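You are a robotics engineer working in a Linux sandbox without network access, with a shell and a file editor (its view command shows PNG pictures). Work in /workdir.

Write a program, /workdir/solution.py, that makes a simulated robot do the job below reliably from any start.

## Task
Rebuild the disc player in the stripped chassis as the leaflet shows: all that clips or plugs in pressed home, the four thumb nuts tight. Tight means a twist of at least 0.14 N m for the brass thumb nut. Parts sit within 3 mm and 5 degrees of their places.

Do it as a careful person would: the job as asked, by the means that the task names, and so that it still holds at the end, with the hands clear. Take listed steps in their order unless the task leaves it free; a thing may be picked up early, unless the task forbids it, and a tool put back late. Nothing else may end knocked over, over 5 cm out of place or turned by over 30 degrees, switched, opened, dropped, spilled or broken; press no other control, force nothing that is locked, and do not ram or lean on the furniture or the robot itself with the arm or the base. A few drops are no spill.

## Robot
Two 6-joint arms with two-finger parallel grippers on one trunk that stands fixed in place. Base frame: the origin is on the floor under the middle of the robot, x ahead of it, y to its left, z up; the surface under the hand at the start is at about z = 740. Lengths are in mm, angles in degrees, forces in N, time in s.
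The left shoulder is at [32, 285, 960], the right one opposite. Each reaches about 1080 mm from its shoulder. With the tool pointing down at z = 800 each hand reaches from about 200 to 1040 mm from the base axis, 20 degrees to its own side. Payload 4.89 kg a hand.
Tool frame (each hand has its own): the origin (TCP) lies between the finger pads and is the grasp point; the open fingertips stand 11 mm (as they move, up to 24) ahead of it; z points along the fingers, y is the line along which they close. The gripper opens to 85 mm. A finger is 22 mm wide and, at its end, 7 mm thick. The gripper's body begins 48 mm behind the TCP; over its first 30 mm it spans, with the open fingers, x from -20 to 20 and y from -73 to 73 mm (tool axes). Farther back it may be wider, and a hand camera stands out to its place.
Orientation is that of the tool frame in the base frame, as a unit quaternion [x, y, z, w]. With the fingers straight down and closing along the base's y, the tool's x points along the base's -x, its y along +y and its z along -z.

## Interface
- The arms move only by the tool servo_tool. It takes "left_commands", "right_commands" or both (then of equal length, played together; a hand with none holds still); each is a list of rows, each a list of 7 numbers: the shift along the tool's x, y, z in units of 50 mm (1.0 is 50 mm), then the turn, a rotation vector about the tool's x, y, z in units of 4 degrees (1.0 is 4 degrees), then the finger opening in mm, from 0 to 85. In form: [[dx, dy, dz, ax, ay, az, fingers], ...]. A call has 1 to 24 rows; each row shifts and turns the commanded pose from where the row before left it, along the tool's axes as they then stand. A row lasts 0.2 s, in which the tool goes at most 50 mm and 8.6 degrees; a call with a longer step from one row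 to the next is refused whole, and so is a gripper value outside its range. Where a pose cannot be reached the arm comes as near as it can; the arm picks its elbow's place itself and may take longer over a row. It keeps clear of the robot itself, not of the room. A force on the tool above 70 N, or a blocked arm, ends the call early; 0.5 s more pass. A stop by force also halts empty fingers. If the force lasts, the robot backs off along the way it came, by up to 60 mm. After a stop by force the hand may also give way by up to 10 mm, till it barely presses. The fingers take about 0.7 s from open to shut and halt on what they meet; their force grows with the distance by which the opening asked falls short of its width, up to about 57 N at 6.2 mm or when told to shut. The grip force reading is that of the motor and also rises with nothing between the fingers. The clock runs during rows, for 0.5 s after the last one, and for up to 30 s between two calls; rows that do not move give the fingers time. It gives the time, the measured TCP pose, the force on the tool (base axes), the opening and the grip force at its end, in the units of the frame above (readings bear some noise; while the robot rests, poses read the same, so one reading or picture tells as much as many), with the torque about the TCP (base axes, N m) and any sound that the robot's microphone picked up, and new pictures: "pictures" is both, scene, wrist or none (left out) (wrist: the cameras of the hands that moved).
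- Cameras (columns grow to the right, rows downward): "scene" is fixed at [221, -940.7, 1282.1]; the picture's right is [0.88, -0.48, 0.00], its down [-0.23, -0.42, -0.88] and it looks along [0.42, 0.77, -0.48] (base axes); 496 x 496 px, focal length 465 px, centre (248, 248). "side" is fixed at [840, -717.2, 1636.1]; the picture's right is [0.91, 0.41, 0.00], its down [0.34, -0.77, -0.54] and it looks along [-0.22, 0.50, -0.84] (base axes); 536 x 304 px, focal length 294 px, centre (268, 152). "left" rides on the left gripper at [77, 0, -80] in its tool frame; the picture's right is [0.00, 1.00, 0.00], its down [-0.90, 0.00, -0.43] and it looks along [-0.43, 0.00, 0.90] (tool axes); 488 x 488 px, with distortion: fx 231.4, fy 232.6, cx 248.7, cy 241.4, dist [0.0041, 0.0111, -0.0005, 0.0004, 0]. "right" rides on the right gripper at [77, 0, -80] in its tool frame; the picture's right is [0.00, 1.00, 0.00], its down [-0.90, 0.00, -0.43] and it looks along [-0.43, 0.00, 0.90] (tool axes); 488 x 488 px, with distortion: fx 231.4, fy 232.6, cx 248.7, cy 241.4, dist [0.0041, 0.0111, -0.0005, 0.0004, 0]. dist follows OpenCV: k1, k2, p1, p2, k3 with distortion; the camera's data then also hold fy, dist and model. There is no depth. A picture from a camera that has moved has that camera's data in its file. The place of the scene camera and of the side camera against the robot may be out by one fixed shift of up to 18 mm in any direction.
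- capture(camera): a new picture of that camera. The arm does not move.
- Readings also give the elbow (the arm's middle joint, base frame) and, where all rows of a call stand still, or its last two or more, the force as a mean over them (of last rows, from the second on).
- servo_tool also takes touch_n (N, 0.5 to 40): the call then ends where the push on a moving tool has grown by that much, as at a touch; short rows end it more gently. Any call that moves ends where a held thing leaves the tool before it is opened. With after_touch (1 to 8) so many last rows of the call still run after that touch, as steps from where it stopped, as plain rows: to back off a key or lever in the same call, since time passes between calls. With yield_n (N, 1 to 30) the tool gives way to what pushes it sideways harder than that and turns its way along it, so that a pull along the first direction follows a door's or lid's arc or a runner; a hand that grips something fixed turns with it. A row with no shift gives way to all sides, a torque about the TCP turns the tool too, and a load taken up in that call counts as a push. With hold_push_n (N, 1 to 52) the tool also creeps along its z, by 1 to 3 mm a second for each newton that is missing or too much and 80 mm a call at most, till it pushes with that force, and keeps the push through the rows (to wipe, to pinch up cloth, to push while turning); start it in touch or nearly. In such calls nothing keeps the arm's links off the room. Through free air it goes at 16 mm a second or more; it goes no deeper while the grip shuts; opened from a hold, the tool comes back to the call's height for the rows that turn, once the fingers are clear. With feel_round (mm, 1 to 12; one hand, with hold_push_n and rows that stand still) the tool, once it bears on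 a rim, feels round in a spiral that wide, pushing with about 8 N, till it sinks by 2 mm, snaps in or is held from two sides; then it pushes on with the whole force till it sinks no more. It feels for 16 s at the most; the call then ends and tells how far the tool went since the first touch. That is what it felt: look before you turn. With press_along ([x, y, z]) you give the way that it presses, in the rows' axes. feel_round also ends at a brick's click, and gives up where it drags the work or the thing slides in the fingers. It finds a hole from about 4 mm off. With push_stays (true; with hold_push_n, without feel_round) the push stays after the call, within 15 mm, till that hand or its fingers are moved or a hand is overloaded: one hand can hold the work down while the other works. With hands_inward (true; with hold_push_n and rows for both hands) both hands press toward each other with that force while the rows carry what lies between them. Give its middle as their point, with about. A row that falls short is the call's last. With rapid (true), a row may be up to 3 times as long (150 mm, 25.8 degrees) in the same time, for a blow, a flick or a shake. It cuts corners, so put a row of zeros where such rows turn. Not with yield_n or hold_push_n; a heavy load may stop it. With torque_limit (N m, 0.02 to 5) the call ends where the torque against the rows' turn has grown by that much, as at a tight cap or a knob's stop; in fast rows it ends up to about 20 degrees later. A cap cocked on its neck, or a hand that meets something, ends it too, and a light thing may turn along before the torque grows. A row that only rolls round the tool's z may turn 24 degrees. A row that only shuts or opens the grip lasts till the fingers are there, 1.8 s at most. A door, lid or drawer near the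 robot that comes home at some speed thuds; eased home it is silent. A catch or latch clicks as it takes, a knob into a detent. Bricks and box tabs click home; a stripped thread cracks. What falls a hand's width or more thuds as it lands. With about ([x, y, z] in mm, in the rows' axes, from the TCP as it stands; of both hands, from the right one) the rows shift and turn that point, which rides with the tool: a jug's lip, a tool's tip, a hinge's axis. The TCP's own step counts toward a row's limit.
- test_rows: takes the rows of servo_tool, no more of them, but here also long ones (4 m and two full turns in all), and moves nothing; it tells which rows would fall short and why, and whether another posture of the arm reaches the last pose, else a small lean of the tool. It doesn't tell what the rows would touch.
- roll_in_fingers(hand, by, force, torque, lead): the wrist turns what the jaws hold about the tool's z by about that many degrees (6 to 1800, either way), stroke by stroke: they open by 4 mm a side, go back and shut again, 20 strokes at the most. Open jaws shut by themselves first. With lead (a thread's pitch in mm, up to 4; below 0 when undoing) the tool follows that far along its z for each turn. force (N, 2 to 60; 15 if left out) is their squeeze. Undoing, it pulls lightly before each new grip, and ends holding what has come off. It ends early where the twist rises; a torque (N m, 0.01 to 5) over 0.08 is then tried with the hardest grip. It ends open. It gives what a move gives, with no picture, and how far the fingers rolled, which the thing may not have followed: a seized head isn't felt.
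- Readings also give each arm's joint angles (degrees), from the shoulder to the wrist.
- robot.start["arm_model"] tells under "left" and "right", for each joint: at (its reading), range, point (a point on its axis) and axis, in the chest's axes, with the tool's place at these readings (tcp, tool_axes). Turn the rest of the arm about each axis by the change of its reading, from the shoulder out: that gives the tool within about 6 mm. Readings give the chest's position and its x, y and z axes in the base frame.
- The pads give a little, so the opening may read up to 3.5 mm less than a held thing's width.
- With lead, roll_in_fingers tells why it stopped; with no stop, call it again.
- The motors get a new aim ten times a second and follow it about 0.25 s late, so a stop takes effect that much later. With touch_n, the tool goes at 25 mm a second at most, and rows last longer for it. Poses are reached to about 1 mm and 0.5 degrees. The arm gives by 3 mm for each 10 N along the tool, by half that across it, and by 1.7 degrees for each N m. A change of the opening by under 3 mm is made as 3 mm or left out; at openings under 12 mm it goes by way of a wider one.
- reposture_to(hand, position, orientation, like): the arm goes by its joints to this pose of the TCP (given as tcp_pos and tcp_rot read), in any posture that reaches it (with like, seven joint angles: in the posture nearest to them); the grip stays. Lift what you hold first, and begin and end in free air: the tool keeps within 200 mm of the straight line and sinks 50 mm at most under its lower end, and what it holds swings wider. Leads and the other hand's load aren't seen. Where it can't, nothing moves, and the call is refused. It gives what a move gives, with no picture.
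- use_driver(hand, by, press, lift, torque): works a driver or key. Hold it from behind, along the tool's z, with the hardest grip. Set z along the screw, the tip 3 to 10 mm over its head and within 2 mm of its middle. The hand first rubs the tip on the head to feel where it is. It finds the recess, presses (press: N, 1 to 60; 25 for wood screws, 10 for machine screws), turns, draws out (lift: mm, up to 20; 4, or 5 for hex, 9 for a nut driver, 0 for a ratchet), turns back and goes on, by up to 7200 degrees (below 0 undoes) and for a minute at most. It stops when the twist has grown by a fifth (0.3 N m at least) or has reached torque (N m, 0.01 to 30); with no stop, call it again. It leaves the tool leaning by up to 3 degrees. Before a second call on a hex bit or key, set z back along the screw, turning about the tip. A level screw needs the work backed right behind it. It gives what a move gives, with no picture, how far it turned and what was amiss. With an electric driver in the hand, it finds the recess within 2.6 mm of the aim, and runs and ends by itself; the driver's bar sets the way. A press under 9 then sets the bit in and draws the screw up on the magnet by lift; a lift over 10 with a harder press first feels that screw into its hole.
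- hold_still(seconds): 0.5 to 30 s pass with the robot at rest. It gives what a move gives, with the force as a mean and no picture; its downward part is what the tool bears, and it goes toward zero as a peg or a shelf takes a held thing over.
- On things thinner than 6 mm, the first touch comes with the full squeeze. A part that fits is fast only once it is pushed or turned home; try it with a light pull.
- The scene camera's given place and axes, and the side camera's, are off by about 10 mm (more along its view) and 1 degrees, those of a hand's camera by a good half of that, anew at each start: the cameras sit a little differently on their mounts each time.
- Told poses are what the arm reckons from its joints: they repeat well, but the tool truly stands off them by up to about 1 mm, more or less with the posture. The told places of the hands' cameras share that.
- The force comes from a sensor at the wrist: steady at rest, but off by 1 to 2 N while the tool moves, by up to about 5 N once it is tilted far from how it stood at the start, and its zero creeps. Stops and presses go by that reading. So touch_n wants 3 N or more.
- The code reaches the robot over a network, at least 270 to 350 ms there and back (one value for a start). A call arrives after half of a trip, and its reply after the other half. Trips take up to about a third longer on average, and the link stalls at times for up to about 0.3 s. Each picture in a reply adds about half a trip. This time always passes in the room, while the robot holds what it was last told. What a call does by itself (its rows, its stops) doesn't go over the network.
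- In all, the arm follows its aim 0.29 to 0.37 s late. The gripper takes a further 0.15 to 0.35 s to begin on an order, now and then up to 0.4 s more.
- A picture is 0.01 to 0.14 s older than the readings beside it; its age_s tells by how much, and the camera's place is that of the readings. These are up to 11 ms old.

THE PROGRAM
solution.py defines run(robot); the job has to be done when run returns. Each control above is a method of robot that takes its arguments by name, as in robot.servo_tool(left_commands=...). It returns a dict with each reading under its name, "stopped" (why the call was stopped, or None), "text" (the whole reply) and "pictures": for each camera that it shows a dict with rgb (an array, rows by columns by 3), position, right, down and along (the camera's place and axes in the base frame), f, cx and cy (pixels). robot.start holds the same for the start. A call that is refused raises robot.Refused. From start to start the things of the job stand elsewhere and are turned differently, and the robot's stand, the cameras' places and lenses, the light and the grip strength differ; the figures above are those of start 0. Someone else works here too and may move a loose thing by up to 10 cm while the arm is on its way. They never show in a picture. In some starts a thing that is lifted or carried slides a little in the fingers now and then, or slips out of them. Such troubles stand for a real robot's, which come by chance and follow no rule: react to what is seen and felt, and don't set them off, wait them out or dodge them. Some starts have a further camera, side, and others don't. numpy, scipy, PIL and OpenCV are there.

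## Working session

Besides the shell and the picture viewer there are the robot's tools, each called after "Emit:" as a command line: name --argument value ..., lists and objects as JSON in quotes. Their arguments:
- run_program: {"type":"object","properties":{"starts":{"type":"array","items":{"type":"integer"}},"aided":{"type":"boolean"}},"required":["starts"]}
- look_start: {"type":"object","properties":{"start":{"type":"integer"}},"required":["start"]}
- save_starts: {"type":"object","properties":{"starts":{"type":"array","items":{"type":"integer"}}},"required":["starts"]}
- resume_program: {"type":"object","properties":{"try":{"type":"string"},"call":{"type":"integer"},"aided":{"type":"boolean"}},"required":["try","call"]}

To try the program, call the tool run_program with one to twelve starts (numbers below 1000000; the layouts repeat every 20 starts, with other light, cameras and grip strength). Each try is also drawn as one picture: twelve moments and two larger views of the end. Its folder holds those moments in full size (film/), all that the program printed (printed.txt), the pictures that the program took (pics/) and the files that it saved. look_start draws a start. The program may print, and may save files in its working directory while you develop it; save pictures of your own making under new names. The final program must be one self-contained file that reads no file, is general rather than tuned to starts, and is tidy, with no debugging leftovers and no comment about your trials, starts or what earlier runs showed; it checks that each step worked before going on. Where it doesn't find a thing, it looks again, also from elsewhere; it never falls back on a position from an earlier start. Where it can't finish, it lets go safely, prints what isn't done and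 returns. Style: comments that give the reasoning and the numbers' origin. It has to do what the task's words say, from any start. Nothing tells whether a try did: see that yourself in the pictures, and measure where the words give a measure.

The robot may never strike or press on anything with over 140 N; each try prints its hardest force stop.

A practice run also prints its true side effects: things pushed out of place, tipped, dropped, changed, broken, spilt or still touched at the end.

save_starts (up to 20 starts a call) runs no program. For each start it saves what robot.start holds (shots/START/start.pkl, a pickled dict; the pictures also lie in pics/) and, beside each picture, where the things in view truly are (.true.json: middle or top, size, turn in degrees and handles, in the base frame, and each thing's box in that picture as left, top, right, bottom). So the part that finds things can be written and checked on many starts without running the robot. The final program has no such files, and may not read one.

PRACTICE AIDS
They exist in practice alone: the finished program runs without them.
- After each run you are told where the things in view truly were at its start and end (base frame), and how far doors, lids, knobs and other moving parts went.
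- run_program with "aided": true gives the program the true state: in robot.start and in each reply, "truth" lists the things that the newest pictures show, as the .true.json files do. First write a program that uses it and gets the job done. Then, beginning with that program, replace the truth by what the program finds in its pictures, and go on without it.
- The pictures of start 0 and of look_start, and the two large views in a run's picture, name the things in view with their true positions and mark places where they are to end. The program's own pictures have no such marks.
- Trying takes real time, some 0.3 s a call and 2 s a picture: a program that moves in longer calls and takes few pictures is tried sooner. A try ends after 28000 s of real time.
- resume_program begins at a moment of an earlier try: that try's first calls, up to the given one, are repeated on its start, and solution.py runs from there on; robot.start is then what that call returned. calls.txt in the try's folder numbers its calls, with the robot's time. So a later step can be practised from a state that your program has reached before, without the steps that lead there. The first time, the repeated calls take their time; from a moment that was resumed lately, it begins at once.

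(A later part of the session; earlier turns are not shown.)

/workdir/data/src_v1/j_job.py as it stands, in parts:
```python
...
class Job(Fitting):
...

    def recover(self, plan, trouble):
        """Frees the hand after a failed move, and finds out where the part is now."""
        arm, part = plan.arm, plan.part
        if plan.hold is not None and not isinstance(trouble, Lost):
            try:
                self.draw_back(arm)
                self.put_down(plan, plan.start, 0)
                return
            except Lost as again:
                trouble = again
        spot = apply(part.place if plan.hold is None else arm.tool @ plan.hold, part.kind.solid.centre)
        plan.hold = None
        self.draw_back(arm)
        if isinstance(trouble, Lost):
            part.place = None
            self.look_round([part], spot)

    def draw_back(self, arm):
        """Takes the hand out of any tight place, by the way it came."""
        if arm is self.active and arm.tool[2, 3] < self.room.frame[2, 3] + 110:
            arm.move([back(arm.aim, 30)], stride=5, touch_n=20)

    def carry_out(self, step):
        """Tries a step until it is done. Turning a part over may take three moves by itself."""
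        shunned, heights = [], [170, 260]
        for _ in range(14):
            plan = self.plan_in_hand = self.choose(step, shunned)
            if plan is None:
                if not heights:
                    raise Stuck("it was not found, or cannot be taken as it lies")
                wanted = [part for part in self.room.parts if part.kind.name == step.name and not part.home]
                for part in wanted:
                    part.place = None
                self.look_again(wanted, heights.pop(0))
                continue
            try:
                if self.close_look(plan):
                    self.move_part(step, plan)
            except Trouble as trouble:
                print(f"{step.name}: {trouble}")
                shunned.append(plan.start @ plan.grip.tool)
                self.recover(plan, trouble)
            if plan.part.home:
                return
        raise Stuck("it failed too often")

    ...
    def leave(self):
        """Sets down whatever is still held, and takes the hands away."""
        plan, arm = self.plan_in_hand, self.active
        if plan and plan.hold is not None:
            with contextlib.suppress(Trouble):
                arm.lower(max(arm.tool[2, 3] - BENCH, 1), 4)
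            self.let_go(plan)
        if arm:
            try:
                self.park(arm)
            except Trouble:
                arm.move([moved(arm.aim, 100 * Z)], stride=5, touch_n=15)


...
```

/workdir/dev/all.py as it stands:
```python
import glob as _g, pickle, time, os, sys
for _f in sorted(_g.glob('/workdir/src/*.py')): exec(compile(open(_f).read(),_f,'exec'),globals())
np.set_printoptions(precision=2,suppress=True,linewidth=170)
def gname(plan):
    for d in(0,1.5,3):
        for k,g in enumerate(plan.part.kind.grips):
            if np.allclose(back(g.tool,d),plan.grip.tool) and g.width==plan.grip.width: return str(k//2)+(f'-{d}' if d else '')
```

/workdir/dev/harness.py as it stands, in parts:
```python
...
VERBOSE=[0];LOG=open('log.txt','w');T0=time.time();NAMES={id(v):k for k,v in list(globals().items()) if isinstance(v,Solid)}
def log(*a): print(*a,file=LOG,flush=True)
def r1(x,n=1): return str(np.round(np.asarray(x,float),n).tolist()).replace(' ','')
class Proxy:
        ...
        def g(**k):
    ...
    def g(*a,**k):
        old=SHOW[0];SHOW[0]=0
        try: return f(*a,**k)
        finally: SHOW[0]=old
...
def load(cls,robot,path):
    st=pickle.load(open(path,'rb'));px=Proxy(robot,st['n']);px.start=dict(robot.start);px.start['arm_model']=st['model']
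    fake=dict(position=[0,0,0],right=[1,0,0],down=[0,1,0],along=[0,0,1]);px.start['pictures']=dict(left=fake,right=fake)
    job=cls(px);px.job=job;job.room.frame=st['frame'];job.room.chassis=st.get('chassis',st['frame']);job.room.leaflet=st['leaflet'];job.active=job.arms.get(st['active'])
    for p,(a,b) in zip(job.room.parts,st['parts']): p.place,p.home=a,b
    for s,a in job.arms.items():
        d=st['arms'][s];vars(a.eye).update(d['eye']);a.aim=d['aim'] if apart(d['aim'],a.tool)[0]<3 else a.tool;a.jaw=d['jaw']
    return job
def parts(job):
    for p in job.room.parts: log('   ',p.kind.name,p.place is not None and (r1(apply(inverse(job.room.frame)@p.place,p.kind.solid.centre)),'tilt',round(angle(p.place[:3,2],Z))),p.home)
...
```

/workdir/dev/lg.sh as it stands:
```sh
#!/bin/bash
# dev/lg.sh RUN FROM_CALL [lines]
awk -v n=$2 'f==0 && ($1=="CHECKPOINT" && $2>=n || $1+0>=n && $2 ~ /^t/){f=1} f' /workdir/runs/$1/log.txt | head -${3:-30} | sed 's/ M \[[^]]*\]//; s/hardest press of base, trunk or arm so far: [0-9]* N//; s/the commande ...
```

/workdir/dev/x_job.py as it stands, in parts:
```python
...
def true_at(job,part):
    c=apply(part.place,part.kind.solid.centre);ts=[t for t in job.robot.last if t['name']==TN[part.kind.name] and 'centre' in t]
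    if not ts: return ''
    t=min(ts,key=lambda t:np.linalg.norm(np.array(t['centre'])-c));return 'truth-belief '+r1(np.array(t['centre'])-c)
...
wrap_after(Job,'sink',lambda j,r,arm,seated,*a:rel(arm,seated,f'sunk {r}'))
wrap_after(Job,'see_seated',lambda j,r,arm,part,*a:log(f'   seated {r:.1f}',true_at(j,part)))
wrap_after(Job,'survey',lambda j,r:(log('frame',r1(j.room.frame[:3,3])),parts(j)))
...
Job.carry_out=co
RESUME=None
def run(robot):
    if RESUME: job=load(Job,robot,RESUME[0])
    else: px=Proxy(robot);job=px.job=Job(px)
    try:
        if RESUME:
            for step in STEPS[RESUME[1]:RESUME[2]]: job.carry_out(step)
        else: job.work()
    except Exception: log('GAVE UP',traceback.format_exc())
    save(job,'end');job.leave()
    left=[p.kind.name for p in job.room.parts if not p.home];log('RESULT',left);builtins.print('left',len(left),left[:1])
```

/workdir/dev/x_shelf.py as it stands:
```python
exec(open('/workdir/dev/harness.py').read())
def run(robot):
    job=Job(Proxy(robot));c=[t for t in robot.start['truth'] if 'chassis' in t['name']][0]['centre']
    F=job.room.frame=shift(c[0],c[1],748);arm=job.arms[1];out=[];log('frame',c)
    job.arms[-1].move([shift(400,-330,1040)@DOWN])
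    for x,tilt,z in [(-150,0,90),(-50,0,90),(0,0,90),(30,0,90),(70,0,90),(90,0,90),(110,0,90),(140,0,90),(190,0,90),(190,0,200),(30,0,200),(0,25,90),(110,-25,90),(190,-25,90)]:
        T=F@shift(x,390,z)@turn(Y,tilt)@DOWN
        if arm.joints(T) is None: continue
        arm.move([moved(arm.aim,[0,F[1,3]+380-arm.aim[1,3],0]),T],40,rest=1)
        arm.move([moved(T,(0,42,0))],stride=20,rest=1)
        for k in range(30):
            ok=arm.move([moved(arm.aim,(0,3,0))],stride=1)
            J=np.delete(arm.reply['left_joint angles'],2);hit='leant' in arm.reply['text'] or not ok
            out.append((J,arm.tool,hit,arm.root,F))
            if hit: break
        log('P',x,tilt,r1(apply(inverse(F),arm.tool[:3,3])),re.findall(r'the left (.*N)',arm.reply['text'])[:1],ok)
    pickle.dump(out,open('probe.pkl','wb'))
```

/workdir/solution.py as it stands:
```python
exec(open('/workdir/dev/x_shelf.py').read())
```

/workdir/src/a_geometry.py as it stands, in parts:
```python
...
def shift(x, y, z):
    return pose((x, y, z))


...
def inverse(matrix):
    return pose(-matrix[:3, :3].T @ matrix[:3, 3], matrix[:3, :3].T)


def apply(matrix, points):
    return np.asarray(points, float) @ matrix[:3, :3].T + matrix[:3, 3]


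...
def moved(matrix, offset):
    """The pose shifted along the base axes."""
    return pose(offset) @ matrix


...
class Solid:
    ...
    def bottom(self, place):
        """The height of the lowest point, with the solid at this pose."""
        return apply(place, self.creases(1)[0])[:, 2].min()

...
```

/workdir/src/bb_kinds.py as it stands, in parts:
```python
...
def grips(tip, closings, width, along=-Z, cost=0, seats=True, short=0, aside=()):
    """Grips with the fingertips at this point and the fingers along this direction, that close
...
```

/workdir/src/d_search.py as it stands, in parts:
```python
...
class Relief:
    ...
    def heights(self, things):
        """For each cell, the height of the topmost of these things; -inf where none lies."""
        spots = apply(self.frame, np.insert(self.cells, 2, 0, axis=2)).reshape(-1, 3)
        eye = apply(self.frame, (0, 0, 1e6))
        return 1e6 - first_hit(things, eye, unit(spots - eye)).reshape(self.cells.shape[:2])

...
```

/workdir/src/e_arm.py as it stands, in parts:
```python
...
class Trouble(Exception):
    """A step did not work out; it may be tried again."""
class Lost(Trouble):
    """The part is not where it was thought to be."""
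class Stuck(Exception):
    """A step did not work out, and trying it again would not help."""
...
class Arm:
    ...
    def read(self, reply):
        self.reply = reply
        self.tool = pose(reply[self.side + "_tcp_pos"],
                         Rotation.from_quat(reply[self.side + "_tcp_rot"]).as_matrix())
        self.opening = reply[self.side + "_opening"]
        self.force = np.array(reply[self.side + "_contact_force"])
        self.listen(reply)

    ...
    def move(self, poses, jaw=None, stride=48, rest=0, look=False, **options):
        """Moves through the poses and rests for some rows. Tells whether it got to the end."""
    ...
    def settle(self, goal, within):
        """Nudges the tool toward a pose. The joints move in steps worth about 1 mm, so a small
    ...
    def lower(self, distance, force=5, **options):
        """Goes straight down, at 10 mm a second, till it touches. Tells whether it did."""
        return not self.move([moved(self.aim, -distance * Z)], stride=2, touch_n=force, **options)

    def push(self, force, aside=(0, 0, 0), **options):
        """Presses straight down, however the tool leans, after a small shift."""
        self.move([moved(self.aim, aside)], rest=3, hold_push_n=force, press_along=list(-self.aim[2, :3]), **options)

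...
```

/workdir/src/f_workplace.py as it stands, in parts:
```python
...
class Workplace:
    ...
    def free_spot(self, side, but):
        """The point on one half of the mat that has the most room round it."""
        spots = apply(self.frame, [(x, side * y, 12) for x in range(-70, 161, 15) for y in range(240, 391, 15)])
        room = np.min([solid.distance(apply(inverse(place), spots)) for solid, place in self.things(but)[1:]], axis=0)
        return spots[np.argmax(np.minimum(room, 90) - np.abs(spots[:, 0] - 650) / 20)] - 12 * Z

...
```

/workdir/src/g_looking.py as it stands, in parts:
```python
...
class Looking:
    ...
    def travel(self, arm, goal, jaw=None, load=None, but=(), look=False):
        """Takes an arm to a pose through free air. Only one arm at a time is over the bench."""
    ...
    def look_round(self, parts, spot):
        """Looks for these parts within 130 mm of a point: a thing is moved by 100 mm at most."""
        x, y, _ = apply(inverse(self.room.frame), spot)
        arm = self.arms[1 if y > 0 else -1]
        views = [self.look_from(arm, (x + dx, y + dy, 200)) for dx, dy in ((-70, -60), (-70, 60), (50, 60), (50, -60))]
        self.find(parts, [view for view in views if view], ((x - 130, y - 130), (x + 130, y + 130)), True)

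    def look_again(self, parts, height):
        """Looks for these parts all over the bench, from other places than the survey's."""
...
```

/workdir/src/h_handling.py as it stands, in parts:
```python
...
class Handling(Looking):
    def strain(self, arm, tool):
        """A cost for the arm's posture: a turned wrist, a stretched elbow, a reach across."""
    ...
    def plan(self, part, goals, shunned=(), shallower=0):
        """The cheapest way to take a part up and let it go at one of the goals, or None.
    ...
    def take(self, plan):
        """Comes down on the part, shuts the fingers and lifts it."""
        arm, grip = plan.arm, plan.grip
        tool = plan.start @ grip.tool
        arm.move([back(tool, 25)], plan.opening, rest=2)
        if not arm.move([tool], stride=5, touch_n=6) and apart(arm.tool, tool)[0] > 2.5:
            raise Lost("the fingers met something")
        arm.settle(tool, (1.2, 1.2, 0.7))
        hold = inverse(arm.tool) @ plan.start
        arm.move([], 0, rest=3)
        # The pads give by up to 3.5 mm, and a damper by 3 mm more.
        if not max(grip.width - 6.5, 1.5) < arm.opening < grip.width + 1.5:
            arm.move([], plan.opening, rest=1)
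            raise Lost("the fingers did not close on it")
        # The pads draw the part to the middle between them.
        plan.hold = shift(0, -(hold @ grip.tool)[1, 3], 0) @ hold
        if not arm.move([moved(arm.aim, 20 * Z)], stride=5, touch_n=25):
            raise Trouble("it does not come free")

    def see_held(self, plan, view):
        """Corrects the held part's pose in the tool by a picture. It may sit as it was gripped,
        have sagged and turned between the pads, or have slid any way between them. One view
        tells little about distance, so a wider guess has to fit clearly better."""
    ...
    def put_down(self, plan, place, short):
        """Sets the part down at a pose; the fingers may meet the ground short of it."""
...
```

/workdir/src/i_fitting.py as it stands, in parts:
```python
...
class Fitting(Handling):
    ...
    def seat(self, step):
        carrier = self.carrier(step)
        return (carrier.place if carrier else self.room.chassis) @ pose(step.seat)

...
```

```bash
cd /workdir && python - <<'E'
def sub(f,a,b):
    s=open(f).read();assert s.count(a)==1,(f,a,s.count(a));open(f,'w').write(s.replace(a,b))
sub('src/h_handling.py','''        # The pads draw the part to the middle between them.
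        plan.hold = shift(0, -(hold @ grip.tool)[1, 3], 0) @ hold
        if not arm.move([moved(arm.aim, 20 * Z)], stride=5, touch_n=25):
            raise Trouble("it does not come free")
''','''        if not arm.move([moved(arm.aim, 20 * Z)], stride=5, touch_n=25):
            arm.lower(20)
            arm.move([], plan.opening, rest=1)
            raise Lost("it does not come free")
        plan.hold = shift(0, -(hold @ grip.tool)[1, 3], 0) @ hold  # the pads draw it to their middle
''')
s=open('src/j_job.py').read()
a=s.index('    def recover(');b=s.index('    def draw_back(')
s=s[:a]+'''    def put_back(self, plan):
        """Sets a held part down where it was taken, or else on a free piece of the mat."""
        solid = plan.part.kind.solid
        spot = self.room.free_spot(plan.arm.sign, but=[plan.part])
        elsewhere = moved(plan.start, spot - (*apply(plan.start, solid.centre)[:2], solid.bottom(plan.start)))
        for place in (plan.start, elsewhere):
            try:
                return self.put_down(plan, place, 0)
            except Lost:
                raise
            except Trouble:
                self.draw_back(plan.arm)
        raise Stuck("it cannot be set down")

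    def recover(self, plan, lost):
        """Frees the hand after a failed move, and finds out where the part is now."""
        arm, part = plan.arm, plan.part
        if plan.hold is not None and arm.opening > 1.5:
            with contextlib.suppress(Lost):
                self.draw_back(arm)
                return self.put_back(plan)
            lost = True
        spot = apply(part.place if plan.hold is None else arm.tool @ plan.hold, part.kind.solid.centre)
        plan.hold = None
        self.draw_back(arm)
        if lost:
            part.place = None
            with contextlib.suppress(Trouble):
                self.look_round([part], spot)

'''+s[b:]
s=s.replace('''                self.look_again(wanted, heights.pop(0))
''','''                with contextlib.suppress(Trouble):
                    self.look_again(wanted, heights.pop(0))
''').replace("self.recover(plan, trouble)","self.recover(plan, isinstance(trouble, Lost))")
open('src/j_job.py','w').write(s)
sub('dev/x_job.py',"lambda j,r,arm,part,*a:log(f'   seated {r:.1f}',true_at(j,part))","lambda j,r,step,plan,*a:log(f'   seated {r:.1f}',true_at(j,plan.part))")
sub('dev/x_job.py',"RESUME=None","RESUME=None\nif os.path.exists('/workdir/dev/resume.txt'): RESUME=eval(open('/workdir/dev/resume.txt').read())")
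E
echo "exec(open('/workdir/dev/x_job.py').read())" > solution.py; python -c "exec(open('/workdir/dev/all.py').read())"; ls runs/021_start43/*.pkl | grep ck; sed -n 1,12p runs/021_start43/calls.txt
```

```text
runs/021_start43/ck112.pkl
runs/021_start43/ck239.pkl
runs/021_start43/ck30.pkl
runs/021_start43/ck57.pkl
runs/021_start43/ck76.pkl
1 2.3 s servo_tool
2 4.4 s servo_tool
3 9.4 s servo_tool
4 12.9 s servo_tool
5 18.5 s servo_tool
6 22.1 s servo_tool
7 25.7 s servo_tool
8 27.8 s servo_tool
9 29.9 s servo_tool
10 32.2 s servo_tool
11 34.4 s servo_tool
12 36.5 s servo_tool
```

```bash
cd /workdir && python - <<'E'
s=open('dev/x_job.py').read()
a=s.index('RESUME=None');b=s.index("    else: px=Proxy")
s=s[:a]+'''def find_resume(robot):
    t=robot.start['t']
    if t<1: return None
    for f in sorted(_g.glob('/workdir/runs/*/log.txt'),reverse=True):
        d=os.path.dirname(f)
        if not os.path.exists(d+'/calls.txt'): continue
        T={int(l.split()[0]):float(l.split()[1]) for l in open(d+'/calls.txt') if l[:1].isdigit()}
        for m in re.finditer(r'CHECKPOINT (\\d+) step (\\d+)',open(f).read()):
            if abs(T.get(int(m[1]),-9)-t)<0.16 and os.path.exists(f'{d}/ck{m[1]}.pkl'):
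                st=pickle.load(open(f'{d}/ck{m[1]}.pkl','rb'))
                if np.linalg.norm(st['arms'][1]['aim'][:3,3]-robot.start['left_tcp_pos'])+np.linalg.norm(st['arms'][-1]['aim'][:3,3]-robot.start['right_tcp_pos'])<8:
                    return f'{d}/ck{m[1]}.pkl',int(m[2]),int(m[2])+int(open('/workdir/dev/resume.txt').read())
    raise SystemExit('no checkpoint')
def run(robot):
    RESUME=find_resume(robot);log('RESUME',RESUME)
    if RESUME: job=load(Job,robot,RESUME[0])
'''+s[b:]
open('dev/x_job.py','w').write(s)
E
echo 2 > dev/resume.txt; tail -18 dev/x_job.py
```

```text
        T={int(l.split()[0]):float(l.split()[1]) for l in open(d+'/calls.txt') if l[:1].isdigit()}
        for m in re.finditer(r'CHECKPOINT (\d+) step (\d+)',open(f).read()):
            if abs(T.get(int(m[1]),-9)-t)<0.16 and os.path.exists(f'{d}/ck{m[1]}.pkl'):
                st=pickle.load(open(f'{d}/ck{m[1]}.pkl','rb'))
                if np.linalg.norm(st['arms'][1]['aim'][:3,3]-robot.start['left_tcp_pos'])+np.linalg.norm(st['arms'][-1]['aim'][:3,3]-robot.start['right_tcp_pos'])<8:
                    return f'{d}/ck{m[1]}.pkl',int(m[2]),int(m[2])+int(open('/workdir/dev/resume.txt').read())
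    raise SystemExit('no checkpoint')
def run(robot):
    RESUME=find_resume(robot);log('RESUME',RESUME)
    if RESUME: job=load(Job,robot,RESUME[0])
    else: px=Proxy(robot);job=px.job=Job(px)
    try:
        if RESUME:
            for step in STEPS[RESUME[1]:RESUME[2]]: job.carry_out(step)
        else: job.work()
    except Exception: log('GAVE UP',traceback.format_exc())
    save(job,'end');job.leave()
    left=[p.kind.name for p in job.room.parts if not p.home];log('RESULT',left);builtins.print('left',len(left),left[:1])
```

Emit:
resume_program --try "021_start43" --call 112 --aided true

```text
start 43: the program ran to its end; ended at 489 s after 83 calls; force stops 0; side effects: none; picture: runs/024_start43/film.png
truly, at the start (base frame, mm): stripped player chassis middle [627.0, -25.0, 777.0], turned -90.0 degrees; mains switch block middle [848.0, 428.0, 754.0], turned -69.0 degrees; blue rubber damper middle [606.0, 384.0, 754.0], turned -70.0 degrees; blue rubber damper middle [468.0, 241.0, 746.0], turned -103.0 degrees; blue rubber damper middle [676.0, 429.0, 747.0], turned 50.0 degrees; blue rubber damper middle [783.0, 373.0, 754.0], turned 33.0 degrees; black disc drive middle [597.0, 260.0, 764.0], turned -90.0 degrees; blue display board middle [804.0, -407.0, 753.0], turned -17.0 degrees; black front panel middle [784.0, 15.0, 771.0], turned -90.0 degrees; brown mains board middle [734.0, 265.0, 762.0], turned 0.0 degrees; green decoder board middle [600.0, -287.0, 762.0], turned -90.0 degrees; white ceramic fuse middle [802.0, 318.0, 751.0], turned -2.0 degrees; finned cooler middle [709.0, -287.0, 758.0], turned 93.0 degrees; tuner module middle [718.0, -365.0, 754.0], turned -45.0 degrees; brass thumb nut middle [588.0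, -412.0, 754.0], turned 66.0 degrees; brass thumb nut middle [537.0, -462.0, 754.0], turned 78.0 degrees
truly, at the end (base frame, mm): stripped player chassis middle [628.0, -25.0, 777.0], turned -90.0 degrees; mains switch block middle [720.0, 113.0, 791.0], turned -90.0 degrees; blue rubber damper middle [606.0, 384.0, 754.0], turned -70.0 degrees; blue rubber damper middle [468.0, 241.0, 746.0], turned -103.0 degrees; blue rubber damper middle [783.0, 373.0, 754.0], turned 33.0 degrees; black disc drive middle [597.0, 260.0, 764.0], turned -90.0 degrees; blue display board middle [804.0, -407.0, 753.0], turned -17.0 degrees; black front panel middle [784.0, 15.0, 771.0], turned -90.0 degrees; brown mains board middle [636.0, 113.0, 785.0], turned -90.0 degrees; green decoder board middle [643.0, -153.0, 785.0], turned -90.0 degrees; white ceramic fuse middle [596.0, 113.0, 782.0], turned -90.0 degrees; finned cooler middle [709.0, -287.0, 758.0], turned 93.0 degrees; tuner module middle [650.0, -183.0, 790.0], turned -90.0 degrees; brass thumb nut middle [588.0, -412.0, 754.0], turned 66.0 degrees; brass thumb nut middle [537.0, -462.0, 754.0], turned 78.0 degrees; brass thumb nut middle [651.0, -379.0, 754.0], turned -100.0 degrees
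left 13 ['cooler']
```

```bash
cd /workdir; W=160 dev/lg.sh 024_start43 120 130 | grep -v "fit#"
```

```text
  120 t323 l 4r j0 {'touch_n': 25} @ [175.7,342.6,45.0] F [0.1,-1.0,0.0] o 6.0 43.4 
  122 t331 l 7r j0 {'touch_n': 12} @ [-31.7,138.1,75.9] F [0.0,0.3,0.4] o 6.0 43.1 
  123 t334 l 3r j0 {'touch_n': 6} @ [-30.7,138.0,62.7] F [-1.1,-0.1,-0.2] o 6.0 43.5 
     off seat hover [-0.4,-0.0,9.0] [-0.1,-0.0,0.2]
  125 t336 l 3r j0 {'touch_n': 5} @ [-31.0,138.6,61.0] F [0.9,0.0,1.2] o 6.0 43.1 r3 TOUCH
     off seat sunk True [-0.2,-0.4,6.8] [-0.1,-0.0,0.2]
  126 t338 l 2r j10  @ [-31.0,138.6,61.0] F [0.6,0.0,0.8] o 10.0 0.0 
   seated 5.8 truth-belief [-0.0,-1.6,6.5]
  128 t344 l 14r j0  @ [-31.5,138.6,81.7] F [0.0,0.0,0.7] o 0.0 35.9 
  129 t346 l 3r j0 {'touch_n': 5} @ [-31.6,138.8,69.4] F [0.2,-0.4,0.4] o 0.0 35.9 
  130 t348 l 7r j0 {'touch_n': 5} @ [-31.3,138.7,64.3] F [0.7,0.0,0.1] o 0.0 36.2 r6 TOUCH
  131 t350 l 4r j0 {'hold_push_n': 8} @ [-31.0,139.0,63.6] F [-1.5,1.3,6.6] o 0.0 33.5 
  132 t351 l 4r j0 {'hold_push_n': 12} @ [-30.9,139.1,63.0] F [-2.2,1.5,10.2] o 0.0 33.3 
  133 t353 l 4r j0 {'hold_push_n': 16} @ [-31.0,139.3,61.9] F [-0.9,1.0,15.1] o 0.0 33.9 
  134 t355 l 4r j0 {'hold_push_n': 20} @ [-31.0,139.3,61.8] F [-2.4,1.2,20.6] o 0.0 33.1 
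  135 t356 l 4r j0 {'hold_push_n': 24} @ [-31.0,139.3,61.7] F [-2.9,1.3,23.7] o 0.0 33.8 
  136 t358 l 4r j0 {'hold_push_n': 28} @ [-31.0,139.4,61.7] F [-1.6,1.1,28.4] o 0.0 33.8 
  137 t360 l 4r j0 {'hold_push_n': 32} @ [-31.0,139.4,61.7] F [-2.5,1.4,32.5] o 0.0 34.0 
  138 t362 l 4r j0 {'hold_push_n': 36} @ [-30.9,139.4,61.6] F [-2.2,1.4,33.9] o 0.0 33.8 
  139 t364 l 4r j0 {'hold_push_n': 40} @ [-31.0,139.5,61.6] F [-2.0,1.5,39.9] o 0.0 33.6 
  140 t365 l 4r j0 {'hold_push_n': 44} @ [-30.9,139.5,61.5] F [-3.0,1.9,44.6] o 0.0 33.8 
  141 t367 l 4r j0 {'hold_push_n': 48} @ [-31.0,139.5,61.5] F [-1.6,1.3,48.3] o 0.0 33.8 
  142 t369 l 4r j0 {'hold_push_n': 52} @ [-31.0,139.6,61.5] F [-2.2,1.3,50.8] o 0.0 34.3 
  144 t372 l 2r j50  @ [-34.5,140.2,68.2] F [1.0,-2.9,0.1] o 49.6 0.1 
   seated 1.4 truth-belief [-0.7,-0.7,2.3]
  145 t375 l 2r j0  @ [-30.4,139.1,82.2] F [-0.3,-0.1,-1.1] o 0.0 35.5 
  146 t376 l 3r j0 {'touch_n': 5} @ [-30.4,139.0,69.8] F [0.1,-0.3,0.6] o 0.0 35.3 
  147 t379 l 7r j0 {'touch_n': 5} @ [-29.9,139.0,62.6] F [0.5,0.0,1.0] o 0.0 35.6 r7 TOUCH
  148 t380 l 4r j0 {'hold_push_n': 8} @ [-29.9,139.0,62.3] F [-1.2,1.0,7.2] o 0.0 35.6 
  149 t382 l 4r j0 {'hold_push_n': 12} @ [-29.9,139.0,62.2] F [-2.4,1.4,11.3] o 0.0 35.7 
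  150 t384 l 4r j0 {'hold_push_n': 16} @ [-29.9,139.0,62.1] F [-1.3,0.9,15.4] o 0.0 35.4 
  151 t386 l 4r j0 {'hold_push_n': 20} @ [-30.2,138.9,61.8] F [-2.3,1.5,19.9] o 0.0 33.8 
  152 t388 l 4r j0 {'hold_push_n': 24} @ [-30.2,138.9,61.7] F [-2.9,1.6,22.8] o 0.0 33.6 
  153 t389 l 4r j0 {'hold_push_n': 28} @ [-30.3,138.9,61.6] F [-0.9,1.2,26.4] o 0.0 34.1 
  154 t391 l 4r j0 {'hold_push_n': 32} @ [-30.3,138.9,61.6] F [-2.1,1.6,31.0] o 0.0 33.7 
  155 t393 l 4r j0 {'hold_push_n': 36} @ [-30.3,139.0,61.5] F [-3.4,2.1,35.6] o 0.0 33.6 
  156 t395 l 4r j0 {'hold_push_n': 40} @ [-30.4,139.0,61.4] F [-1.8,1.9,39.4] o 0.0 33.7 
  157 t397 l 4r j0 {'hold_push_n': 44} @ [-30.3,139.1,61.4] F [-3.5,-0.1,44.1] o 0.0 33.3 
  158 t399 l 4r j0 {'hold_push_n': 48} @ [-30.5,139.1,61.3] F [-1.3,1.7,48.3] o 0.0 33.6 
  159 t400 l 4r j0 {'hold_push_n': 52} @ [-30.2,138.9,60.0] F [-3.7,-0.9,53.3] o 0.0 33.9 heard: snap
  161 t403 l 2r j50  @ [-33.8,140.1,65.6] F [0.4,-2.9,-1.9] o 50.0 0.1 
CHECKPOINT 161 step 4 tuner real 570 cpu 3
PLAN tuner 3.4 right open 63 grip 1 -> holder from [89.6,-340.4,6.1] z[0.2,1.0,0.0]
  163 t411 r 18r j85  @ [88.4,-330.3,105.5] F [-0.8,-0.2,-2.4] o 85.2 0.1 
   seen True [89.4,-339.8,7.1] z[0.2,1.0,-0.0] truth-belief [0.5,-0.9,-0.6]
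  165 t415 r 3r j63  @ [94.6,-307.1,42.9] F [-0.2,0.7,-2.4] o 63.2 0.1 
  166 t418 r 6r j63 {'touch_n': 6} @ [91.2,-325.3,24.6] F [-0.3,1.2,-2.5] o 63.2 0.1 
  168 t421 r 3r j0  @ [92.1,-325.2,25.0] F [0.2,0.5,-2.9] o 50.8 43.7 
  169 t423 r 4r j0 {'touch_n': 25} @ [92.4,-325.3,45.1] F [-0.5,0.3,-3.8] o 50.8 43.5 
  171 t431 r 13r j0 {'touch_n': 12} @ [89.0,-329.7,53.6] F [-0.8,0.4,0.9] o 50.8 43.7 
  172 t432 r 2r j0 {'touch_n': 6} @ [88.8,-330.7,44.3] F [-0.5,-0.1,0.4] o 50.8 44.0 
     off seat hover [-0.4,0.1,9.0] [-0.4,-0.1,0.0]
  174 t436 r 7r j0 {'touch_n': 5} @ [89.9,-332.0,38.4] F [-2.0,-0.6,0.3] o 50.8 44.1 r6 TOUCH
  175 t437 r 4r j0 {'hold_push_n': 10} @ [89.2,-332.2,37.3] F [-4.6,-1.6,8.5] o 50.8 43.6 
  176 t445 r 4r j0 {'hold_push_n': 10, 'feel_round': 3} @ [88.6,-332.9,33.4] F [-0.3,0.7,0.7] o 50.8 43.8 the right tool went since the first touch: [-0.8, -0.5
     off seat sunk True [-1.4,-2.1,-1.6] [0.2,0.0,0.2]
  177 t447 r 2r j56  @ [88.7,-332.8,33.4] F [-0.2,0.7,1.0] o 55.6 0.0 
PLAN tuner 2.0 right open 23.6 grip 0 -> seat from [90.0,-312.0,18.0] z[0.0,0.0,1.0]
  179 t454 r 19r j85  @ [142.7,-311.6,111.2] F [-0.8,0.7,-1.1] o 85.2 0.0 
   seen True [88.9,-312.8,18.1] z[0.0,0.0,1.0] truth-belief [0.1,0.1,0.4]
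  181 t458 r 3r j24  @ [81.5,-312.4,81.4] F [-1.0,-0.3,0.3] o 24.0 0.0 
  182 t460 r 5r j24 {'touch_n': 6} @ [81.8,-312.3,55.8] F [-0.6,0.5,-0.3] o 24.0 0.1 
  183 t463 r 3r j0  @ [81.8,-312.3,55.8] F [-0.4,0.7,-0.4] o 12.0 43.8 
  184 t464 r 4r j0 {'touch_n': 25} @ [81.8,-312.5,75.5] F [-0.9,-0.8,-0.8] o 12.0 44.1 
  186 t470 r 8r j0 {'touch_n': 12} @ [16.6,-158.0,100.3] F [-0.4,0.2,-0.2] o 12.0 43.3 
  187 t473 r 3r j0 {'touch_n': 6} @ [16.0,-158.2,89.7] F [-0.6,0.3,-0.1] o 12.0 44.2 
     off seat hover [-0.1,-0.0,9.1] [0.2,-0.1,0.1]
  189 t476 r 7r j0 {'touch_n': 5} @ [16.2,-158.8,83.5] F [-0.8,0.5,-1.5] o 12.0 43.6 r6 TOUCH
     off seat sunk True [0.2,0.1,3.2] [0.2,-0.2,0.2]
  190 t478 r 4r j0 {'hold_push_n': 10} @ [16.2,-158.7,83.4] F [-4.6,-0.9,11.0] o 12.0 43.6 
  191 t479 r 4r j0 {'hold_push_n': 16} @ [16.0,-158.6,83.4] F [-3.6,-1.5,15.3] o 12.0 43.9 
  192 t481 r 4r j0 {'hold_push_n': 22} @ [15.9,-158.8,79.4] F [-2.6,-2.6,19.3] o 12.0 44.1 heard: snap
  193 t483 r 2r j16  @ [15.9,-158.9,79.4] F [-0.7,-0.7,0.0] o 15.6 0.0 
CHECKPOINT 194 end real 711 cpu 5
RESULT ['cooler', 'damper', 'damper', 'damper', 'damper', 'drive', 'thumb nut', 'thumb nut', 'thumb nut', 'thumb nut', 'clamp bridge', 'display', 'front panel']
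```

```bash
cd /workdir && grep -n "fit#" runs/024_start43/log.txt | sed -n 5,24p; cat dev/fits.py; ls runs/024_start43/pics | head -30
```

```text
15:    fit#5 FUSE 1 v d [-0.12,0.07,1.31] [1.9,0.0,-0.1] w 0.37
16:    fit#6 FUSE 1 v d [-0.12,-1.14,-0.18] [1.1,0.0,-0.1] w 0.40
17:    fit#7 CHASSIS 1 v d [0.33,-0.21,-0.12] [-0.0,-0.0,0.0] w 0.48
18:    fit#8 MAINS 1 v d [0.1,0.24,0.1] [0.0,0.0,0.0] w 0.52
24:    fit#9 CHASSIS 1 v d [-0.36,-0.01,-0.33] [-0.0,0.0,0.0] w 0.57
25:    fit#10 MAINS 1 v d [-0.01,0.04,0.11] [-0.0,0.0,-0.0] w 0.53
26:    fit#11 FUSE 1 v d [0.25,0.39,-0.77] [-1.0,0.0,0.1] w 0.56
27:    fit#12 FUSE 1 v d [-0.03,-0.42,2.85] [-0.2,0.0,0.2] w 0.65
28:    fit#13 FUSE 1 v d [-0.06,-0.06,0.49] [-0.1,-0.0,0.1] w 0.65
46:    fit#14 CHASSIS 1 v d [0.4,0.44,0.35] [0.0,-0.0,-0.1] w 0.54
47:    fit#15 MAINS 1 v d [0.02,-0.35,-0.17] [-0.0,0.0,0.0] w 0.54
48:    fit#16 FUSE 1 v d [0.5,-0.26,1.37] [-2.1,0.0,2.4] w 0.63
49:    fit#17 FUSE 1 v d [0.16,-0.21,-1.16] [-2.0,0.0,2.4] w 0.61
50:    fit#18 FUSE 1 v d [-0.24,-0.17,-3.59] [-1.9,-0.0,2.3] w 0.58
71:    fit#19 TUNER 2 v d [-0.16,-0.09,0.59] [-1.3,1.5,0.3] w 0.49
72:    fit#20 TUNER 2 v d [-0.0,0.01,0.01] [-0.0,0.0,-0.1] w 0.49
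73:    fit#21 TUNER 2 v d [-0.19,5.73,-0.05] [-0.8,-1.3,0.7] w 0.23
74:    fit#22 TUNER 2 v d [-0.01,0.5,0.3] [0.4,-0.3,0.2] w 0.24
75:    fit#23 TUNER 2 v d [-0.0,0.64,-0.21] [-0.0,-0.0,-0.0] w 0.46
82:    fit#24 TUNER 1 v d [0.04,0.06,-0.02] [0.0,0.0,-0.0] w 0.48
# python dev/fits.py RUN_DIR n n n ... : overlays of logged fits
exec(open('/workdir/dev/rec.py').read())
d='/workdir/runs/'+sys.argv[1];ims=[];size=int(os.environ.get('S',440))
for n in sys.argv[2:]:
    name,p0,p,fr,things,vs=pickle.load(open(f'{d}/fit{n}.pkl','rb'))
    for s in vs:
        v=View.__new__(View);vars(v).update(s);e=Eye(None);vars(e).update(s['eye']);v.eye=e;v.rgb=cv2.imdecode(s['rgb'],1);v.smooth=v.rgb.astype(np.uint16)*256
        ims.append(label(overlay(v,[(globals()[name],p,[(globals()[a],b) for a,b in things if a])],crop=int(os.environ.get('C',20)),size=size),f'{n} {name}'))
pack(ims)
140_left.json
140_left.png
141_left.json
141_left.png
142_left.json
142_left.png
151_left.json
151_left.png
157_left.json
157_left.png
175_left.json
175_left.png
194_left.json
194_left.png
196_right.json
196_right.png
197_right.json
197_right.png
205_right.json
205_right.png
213_right.json
213_right.png
214_right.json
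214_right.png
215_right.json
215_right.png
222_right.json
222_right.png
230_right.json
230_right.png
```

```bash
cd /workdir && python - <<'E'
import cv2,numpy as np
ims=[]
for n in (157,175,194):
    im=cv2.imread(f'runs/024_start43/pics/{n}_left.png');c=im[110:230,150:350] 
    ims.append(cv2.resize(c,None,fx=4,fy=4,interpolation=cv2.INTER_CUBIC))
cv2.imwrite('view/a.png',np.vstack(ims))
E
```

```text
(no output)
```

View /workdir/view/a.png

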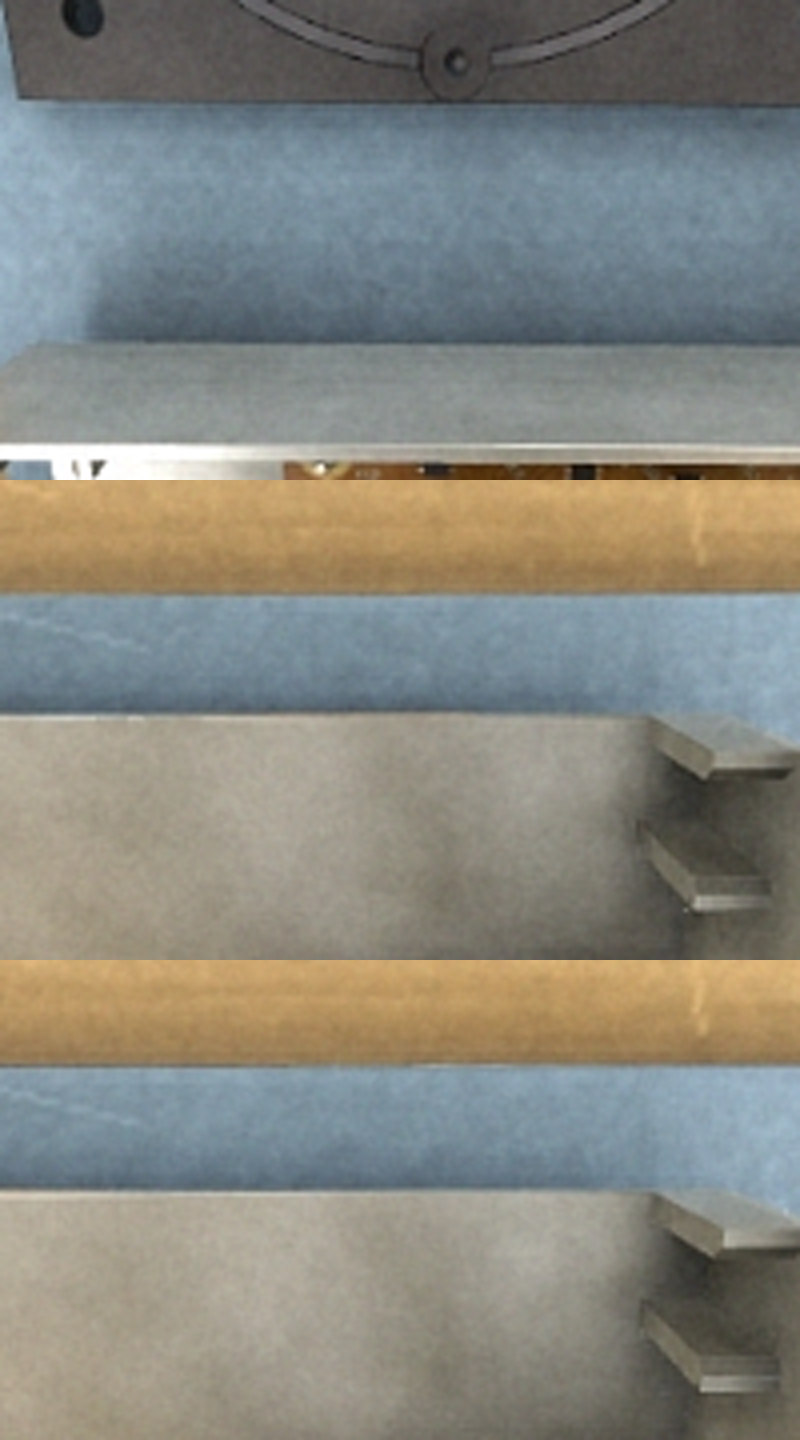

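```bash
cd /workdir && python - <<'E'
import cv2,numpy as np
ims=[]
for n in (157,175,194):
    im=cv2.imread(f'runs/024_start43/pics/{n}_left.png');c=im[245:345,180:320] 
    ims.append(cv2.resize(c,None,fx=4,fy=4,interpolation=cv2.INTER_CUBIC))
cv2.imwrite('view/a.png',np.hstack(ims))
E
```

```text
(no output)
```

View /workdir/view/a.png

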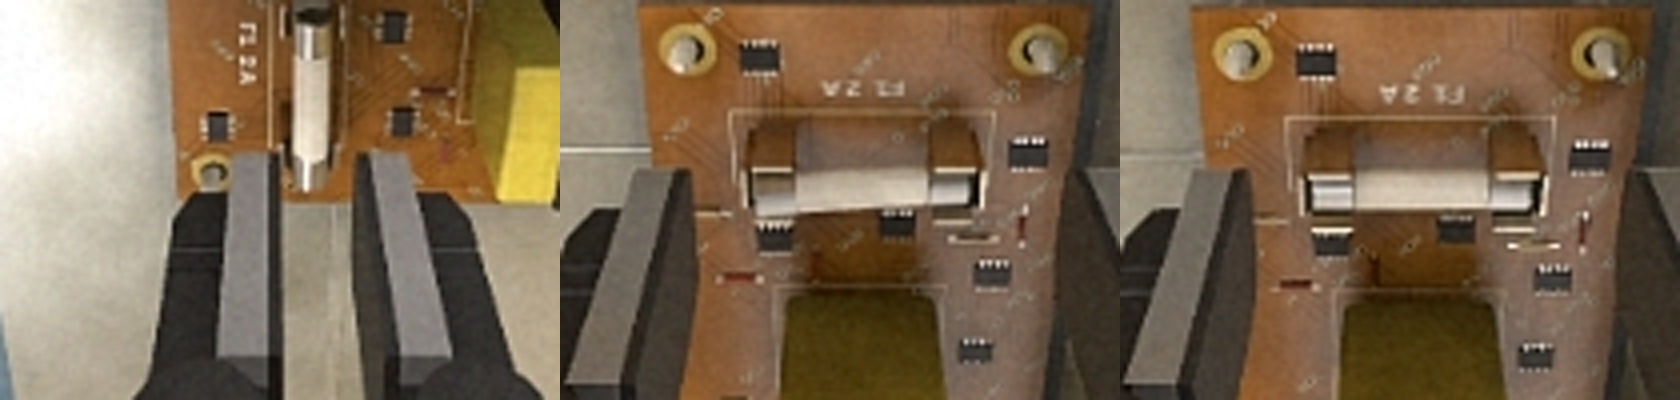

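```bash
cd /workdir && cat > dev/x_fuse.py <<'E'
exec(open('/workdir/dev/harness.py').read())
def run(robot):
    job=load(Job,robot,'/workdir/runs/021_start43/ck112.pkl');arm=job.arms[1];job.active=arm;arm.aim=arm.tool;arm.jaw=arm.opening;VERBOSE[0]=1
    part=job.room.parts[3];part.place=job.seat(STEPS[3])
    def tr(tag):
        for cam in ('left','side','scene'):
            try: r=robot.capture(camera=cam)
            except Exception: continue
            t=[t for t in r['truth'] if 'fuse' in t['name']]
            if t:
                t=t[0];log('   TRUTH',tag,cam,r1(np.array(t['centre'])-part.place[:3,3],2),{k:v for k,v in t.items() if k not in('name','centre','box')},[l for l in r['text'].split('\n') if 'heard' in l]);return
    tr('start')
    tool=min([part.place@g.tool for g in grips(*part.kind.top,0)],key=lambda e:job.strain(arm,e))
    over=moved(tool,10*Z);job.travel(arm,moved(over,12*Z),0);arm.move([over],stride=5,touch_n=5);arm.settle(over,(.8,.8,2));log('seated tool',r1(apply(inverse(job.room.frame),tool[:3,3])))
    arm.lower(13,3);tr('touch')
    for f in (3,6,10,14,18,24,30):
        arm.push(f,aside=arm.force*(1,1,0)/7);tr(f)
    for d in ((0,1.5,0),(0,-3,0),(0,1.5,0),(1.5,0,0),(-3,0,0),(1.5,0,0)):
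        if arm.snaps: break
        arm.push(30,aside=d);tr(d)
    arm.move([moved(arm.aim,12*Z)],stride=2);tr('off')
    arm.move([moved(arm.aim,20*Z)],50,rest=1,look=True);tr('end')
E
echo "exec(open('/workdir/dev/x_fuse.py').read())" > solution.py; sed -n 125,129p runs/024_start43/calls.txt
```

```text
125 336.5 s servo_tool
126 338.0 s servo_tool
127 339.6 s servo_tool
128 344.0 s servo_tool
129 345.6 s servo_tool
```

Emit:
resume_program --try "024_start43" --call 127 --aided true

```text
start 43: the program ran to its end; ended at 383 s after 35 calls; force stops 0; side effects: none; picture: runs/025_start43/film.png
truly, at the start (base frame, mm): stripped player chassis middle [627.0, -25.0, 777.0], turned -90.0 degrees; mains switch block middle [848.0, 428.0, 754.0], turned -69.0 degrees; blue rubber damper middle [606.0, 384.0, 754.0], turned -70.0 degrees; blue rubber damper middle [468.0, 241.0, 746.0], turned -103.0 degrees; blue rubber damper middle [676.0, 429.0, 747.0], turned 50.0 degrees; blue rubber damper middle [783.0, 373.0, 754.0], turned 33.0 degrees; black disc drive middle [597.0, 260.0, 764.0], turned -90.0 degrees; blue display board middle [804.0, -407.0, 753.0], turned -17.0 degrees; black front panel middle [784.0, 15.0, 771.0], turned -90.0 degrees; brown mains board middle [734.0, 265.0, 762.0], turned 0.0 degrees; green decoder board middle [600.0, -287.0, 762.0], turned -90.0 degrees; white ceramic fuse middle [802.0, 318.0, 751.0], turned -2.0 degrees; finned cooler middle [709.0, -287.0, 758.0], turned 93.0 degrees; tuner module middle [718.0, -365.0, 754.0], turned -45.0 degrees; brass thumb nut middle [588.0, -412.0, 754.0], turned 66.0 degrees; brass thumb nut middle [537.0, -462.0, 754.0], turned 78.0 degrees
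truly, at the end (base frame, mm): stripped player chassis middle [627.0, -25.0, 777.0], turned -90.0 degrees; mains switch block middle [720.0, 113.0, 791.0], turned -90.0 degrees; blue rubber damper middle [606.0, 384.0, 754.0], turned -70.0 degrees; blue rubber damper middle [468.0, 241.0, 746.0], turned -103.0 degrees; blue rubber damper middle [783.0, 373.0, 754.0], turned 33.0 degrees; black disc drive middle [597.0, 260.0, 764.0], turned -90.0 degrees; blue display board middle [804.0, -407.0, 753.0], turned -16.0 degrees; black front panel middle [784.0, 15.0, 771.0], turned -90.0 degrees; brown mains board middle [635.0, 113.0, 785.0], turned -90.0 degrees; green decoder board middle [642.0, -153.0, 785.0], turned -90.0 degrees; white ceramic fuse middle [595.0, 112.0, 784.0], turned -90.0 degrees; finned cooler middle [709.0, -287.0, 758.0], turned 93.0 degrees; tuner module middle [718.0, -365.0, 754.0], turned -46.0 degrees; brass thumb nut middle [588.0, -412.0, 754.0], turned 66.0 degrees; brass thumb nut middle [537.0, -462.0, 754.0], turned 78.0 degrees; brass thumb nut middle [651.0, -379.0, 754.0], turned -100.0 degrees
```

```bash
cd /workdir; cut -c1-220 runs/025_start43/log.txt | sed 's/ M \[[^]]*\]//'
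```

```text
   TRUTH start left [-0.08,-1.55,6.2] {'size': [32.0, 6.0, 6.0], 'yaw': -90.0, 'tilt': 2, 'foot_top_z': [783.0, 790.0]} []
  113 t344 l 14r j0  @ [-30.8,138.5,82.0] F [0.3,-0.1,0.2] o 0.0 35.6 
  114 t346 l 3r j0 {'touch_n': 5} @ [-30.6,138.4,70.2] F [0.4,-0.5,0.6] o 0.0 35.4 
seated tool [-31.2,138.3,60.1]
  115 t348 l 7r j0 {'touch_n': 3} @ [-30.3,138.5,64.4] F [0.7,0.1,0.4] o 0.0 35.0 r6 TOUCH
   TRUTH touch left [-0.08,-1.55,4.2] {'size': [32.0, 6.0, 6.0], 'yaw': -90.0, 'tilt': 4, 'foot_top_z': [782.0, 789.0]} []
  116 t350 l 4r j0 {'hold_push_n': 3} @ [-30.3,138.4,64.3] F [0.4,0.1,2.4] o 0.0 34.3 
   TRUTH 3 left [-0.08,-1.55,4.2] {'size': [32.0, 6.0, 6.0], 'yaw': -90.0, 'tilt': 4, 'foot_top_z': [782.0, 789.0]} []
  117 t352 l 4r j0 {'hold_push_n': 6} @ [-30.3,138.4,64.2] F [-0.3,0.4,5.2] o 0.0 34.1 
   TRUTH 6 left [-0.08,-1.55,4.2] {'size': [32.0, 6.0, 6.0], 'yaw': -90.0, 'tilt': 4, 'foot_top_z': [782.0, 789.0]} []
  118 t354 l 4r j0 {'hold_push_n': 10} @ [-30.3,138.7,63.4] F [-1.5,0.8,8.9] o 0.0 33.6 
   TRUTH 10 left [-0.08,-1.55,4.2] {'size': [32.0, 6.0, 6.0], 'yaw': -90.0, 'tilt': 6, 'foot_top_z': [781.0, 789.0]} []
  119 t357 l 4r j0 {'hold_push_n': 14} @ [-30.4,138.8,63.2] F [-0.8,0.6,12.8] o 0.0 33.8 
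   TRUTH 14 left [-0.08,-1.55,4.2] {'size': [32.0, 6.0, 6.0], 'yaw': -90.0, 'tilt': 6, 'foot_top_z': [781.0, 789.0]} []
  120 t359 l 4r j0 {'hold_push_n': 18} @ [-30.7,139.0,61.7] F [-1.8,3.6,18.0] o 0.0 33.9 
   TRUTH 18 left [-0.08,-1.55,3.2] {'size': [32.0, 6.0, 6.0], 'yaw': -90.0, 'tilt': 9, 'foot_top_z': [778.0, 789.0]} []
  121 t361 l 4r j0 {'hold_push_n': 24} @ [-30.7,139.1,61.6] F [-3.5,1.7,22.4] o 0.0 33.9 
   TRUTH 24 left [-0.08,-1.55,3.2] {'size': [32.0, 6.0, 6.0], 'yaw': -90.0, 'tilt': 9, 'foot_top_z': [778.0, 789.0]} []
  122 t363 l 4r j0 {'hold_push_n': 30} @ [-30.8,139.1,61.5] F [-2.8,1.2,30.9] o 0.0 33.7 
   TRUTH 30 left [-0.08,-1.55,3.2] {'size': [32.0, 6.0, 6.0], 'yaw': -90.0, 'tilt': 8, 'foot_top_z': [778.0, 789.0]} []
  123 t366 l 4r j0 {'hold_push_n': 30} @ [-30.6,139.2,61.6] F [-4.0,-1.4,30.4] o 0.0 33.8 
   TRUTH (0, 1.5, 0) left [-0.08,-1.55,3.2] {'size': [32.0, 6.0, 6.0], 'yaw': -90.0, 'tilt': 8, 'foot_top_z': [778.0, 789.0]} []
  124 t368 l 4r j0 {'hold_push_n': 30} @ [-30.5,139.0,61.5] F [-5.4,7.8,32.7] o 0.0 34.0 
   TRUTH (0, -3, 0) left [-0.08,-1.55,3.2] {'size': [32.0, 6.0, 6.0], 'yaw': -90.0, 'tilt': 8, 'foot_top_z': [778.0, 789.0]} []
  125 t370 l 4r j0 {'hold_push_n': 30} @ [-30.5,139.1,61.5] F [-3.6,1.6,32.2] o 0.0 33.8 
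   TRUTH (0, 1.5, 0) left [-0.08,-1.55,3.2] {'size': [32.0, 6.0, 6.0], 'yaw': -90.0, 'tilt': 8, 'foot_top_z': [778.0, 789.0]} []
  126 t372 l 4r j0 {'hold_push_n': 30} @ [-30.3,139.1,61.4] F [-4.9,2.1,28.5] o 0.0 34.2 
   TRUTH (1.5, 0, 0) left [-0.08,-1.55,2.2] {'size': [32.0, 6.0, 6.0], 'yaw': -90.0, 'tilt': 8, 'foot_top_z': [778.0, 789.0]} []
  127 t374 l 4r j0 {'hold_push_n': 30} @ [-30.5,139.1,61.6] F [1.2,2.6,28.6] o 0.0 33.9 
   TRUTH (-3, 0, 0) left [-0.08,-1.55,2.2] {'size': [32.0, 6.0, 6.0], 'yaw': -90.0, 'tilt': 8, 'foot_top_z': [778.0, 789.0]} []
  128 t377 l 4r j0 {'hold_push_n': 30} @ [-30.4,139.2,61.6] F [-2.4,1.4,28.8] o 0.0 34.0 
   TRUTH (1.5, 0, 0) left [-0.08,-1.55,2.2] {'size': [32.0, 6.0, 6.0], 'yaw': -90.0, 'tilt': 8, 'foot_top_z': [778.0, 789.0]} []
  129 t380 l 7r j0  @ [-30.6,139.4,62.2] F [2.8,-1.0,4.4] o 0.0 35.4 
   TRUTH off left [-0.08,-1.55,2.2] {'size': [32.0, 6.0, 6.0], 'yaw': -90.0, 'tilt': 8, 'foot_top_z': [778.0, 789.0]} []
  130 t382 l 2r j50  @ [-31.9,139.4,80.0] F [-0.5,0.4,-0.5] o 50.0 0.0 
   TRUTH end left [-0.08,-1.55,3.2] {'size': [32.0, 6.0, 6.0], 'yaw': -90.0, 'tilt': 8, 'foot_top_z': [778.0, 789.0]} []
```

```bash
cd /workdir && python - <<'E'
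s=open('dev/x_fuse.py').read()
a=s.index("    for f in (3,6");b=s.index("    arm.move([moved(arm.aim,12*Z)]")
s=s[:a]+'''    arm.push(4);tr(4)
    for d in (-2.5,5,-2.5):
        arm.move([moved(arm.aim,(0,d,0))],stride=1,rest=1,hold_push_n=4);tr(d)
    for f in (10,14,18,22,26,30,34,38,42,46,50):
        arm.push(f,aside=arm.force*(1,1,0)/7)
        if arm.snaps: break
    tr(f)
'''+s[b:]
open('dev/x_fuse.py','w').write(s)
E
```

```text
(no output)
```

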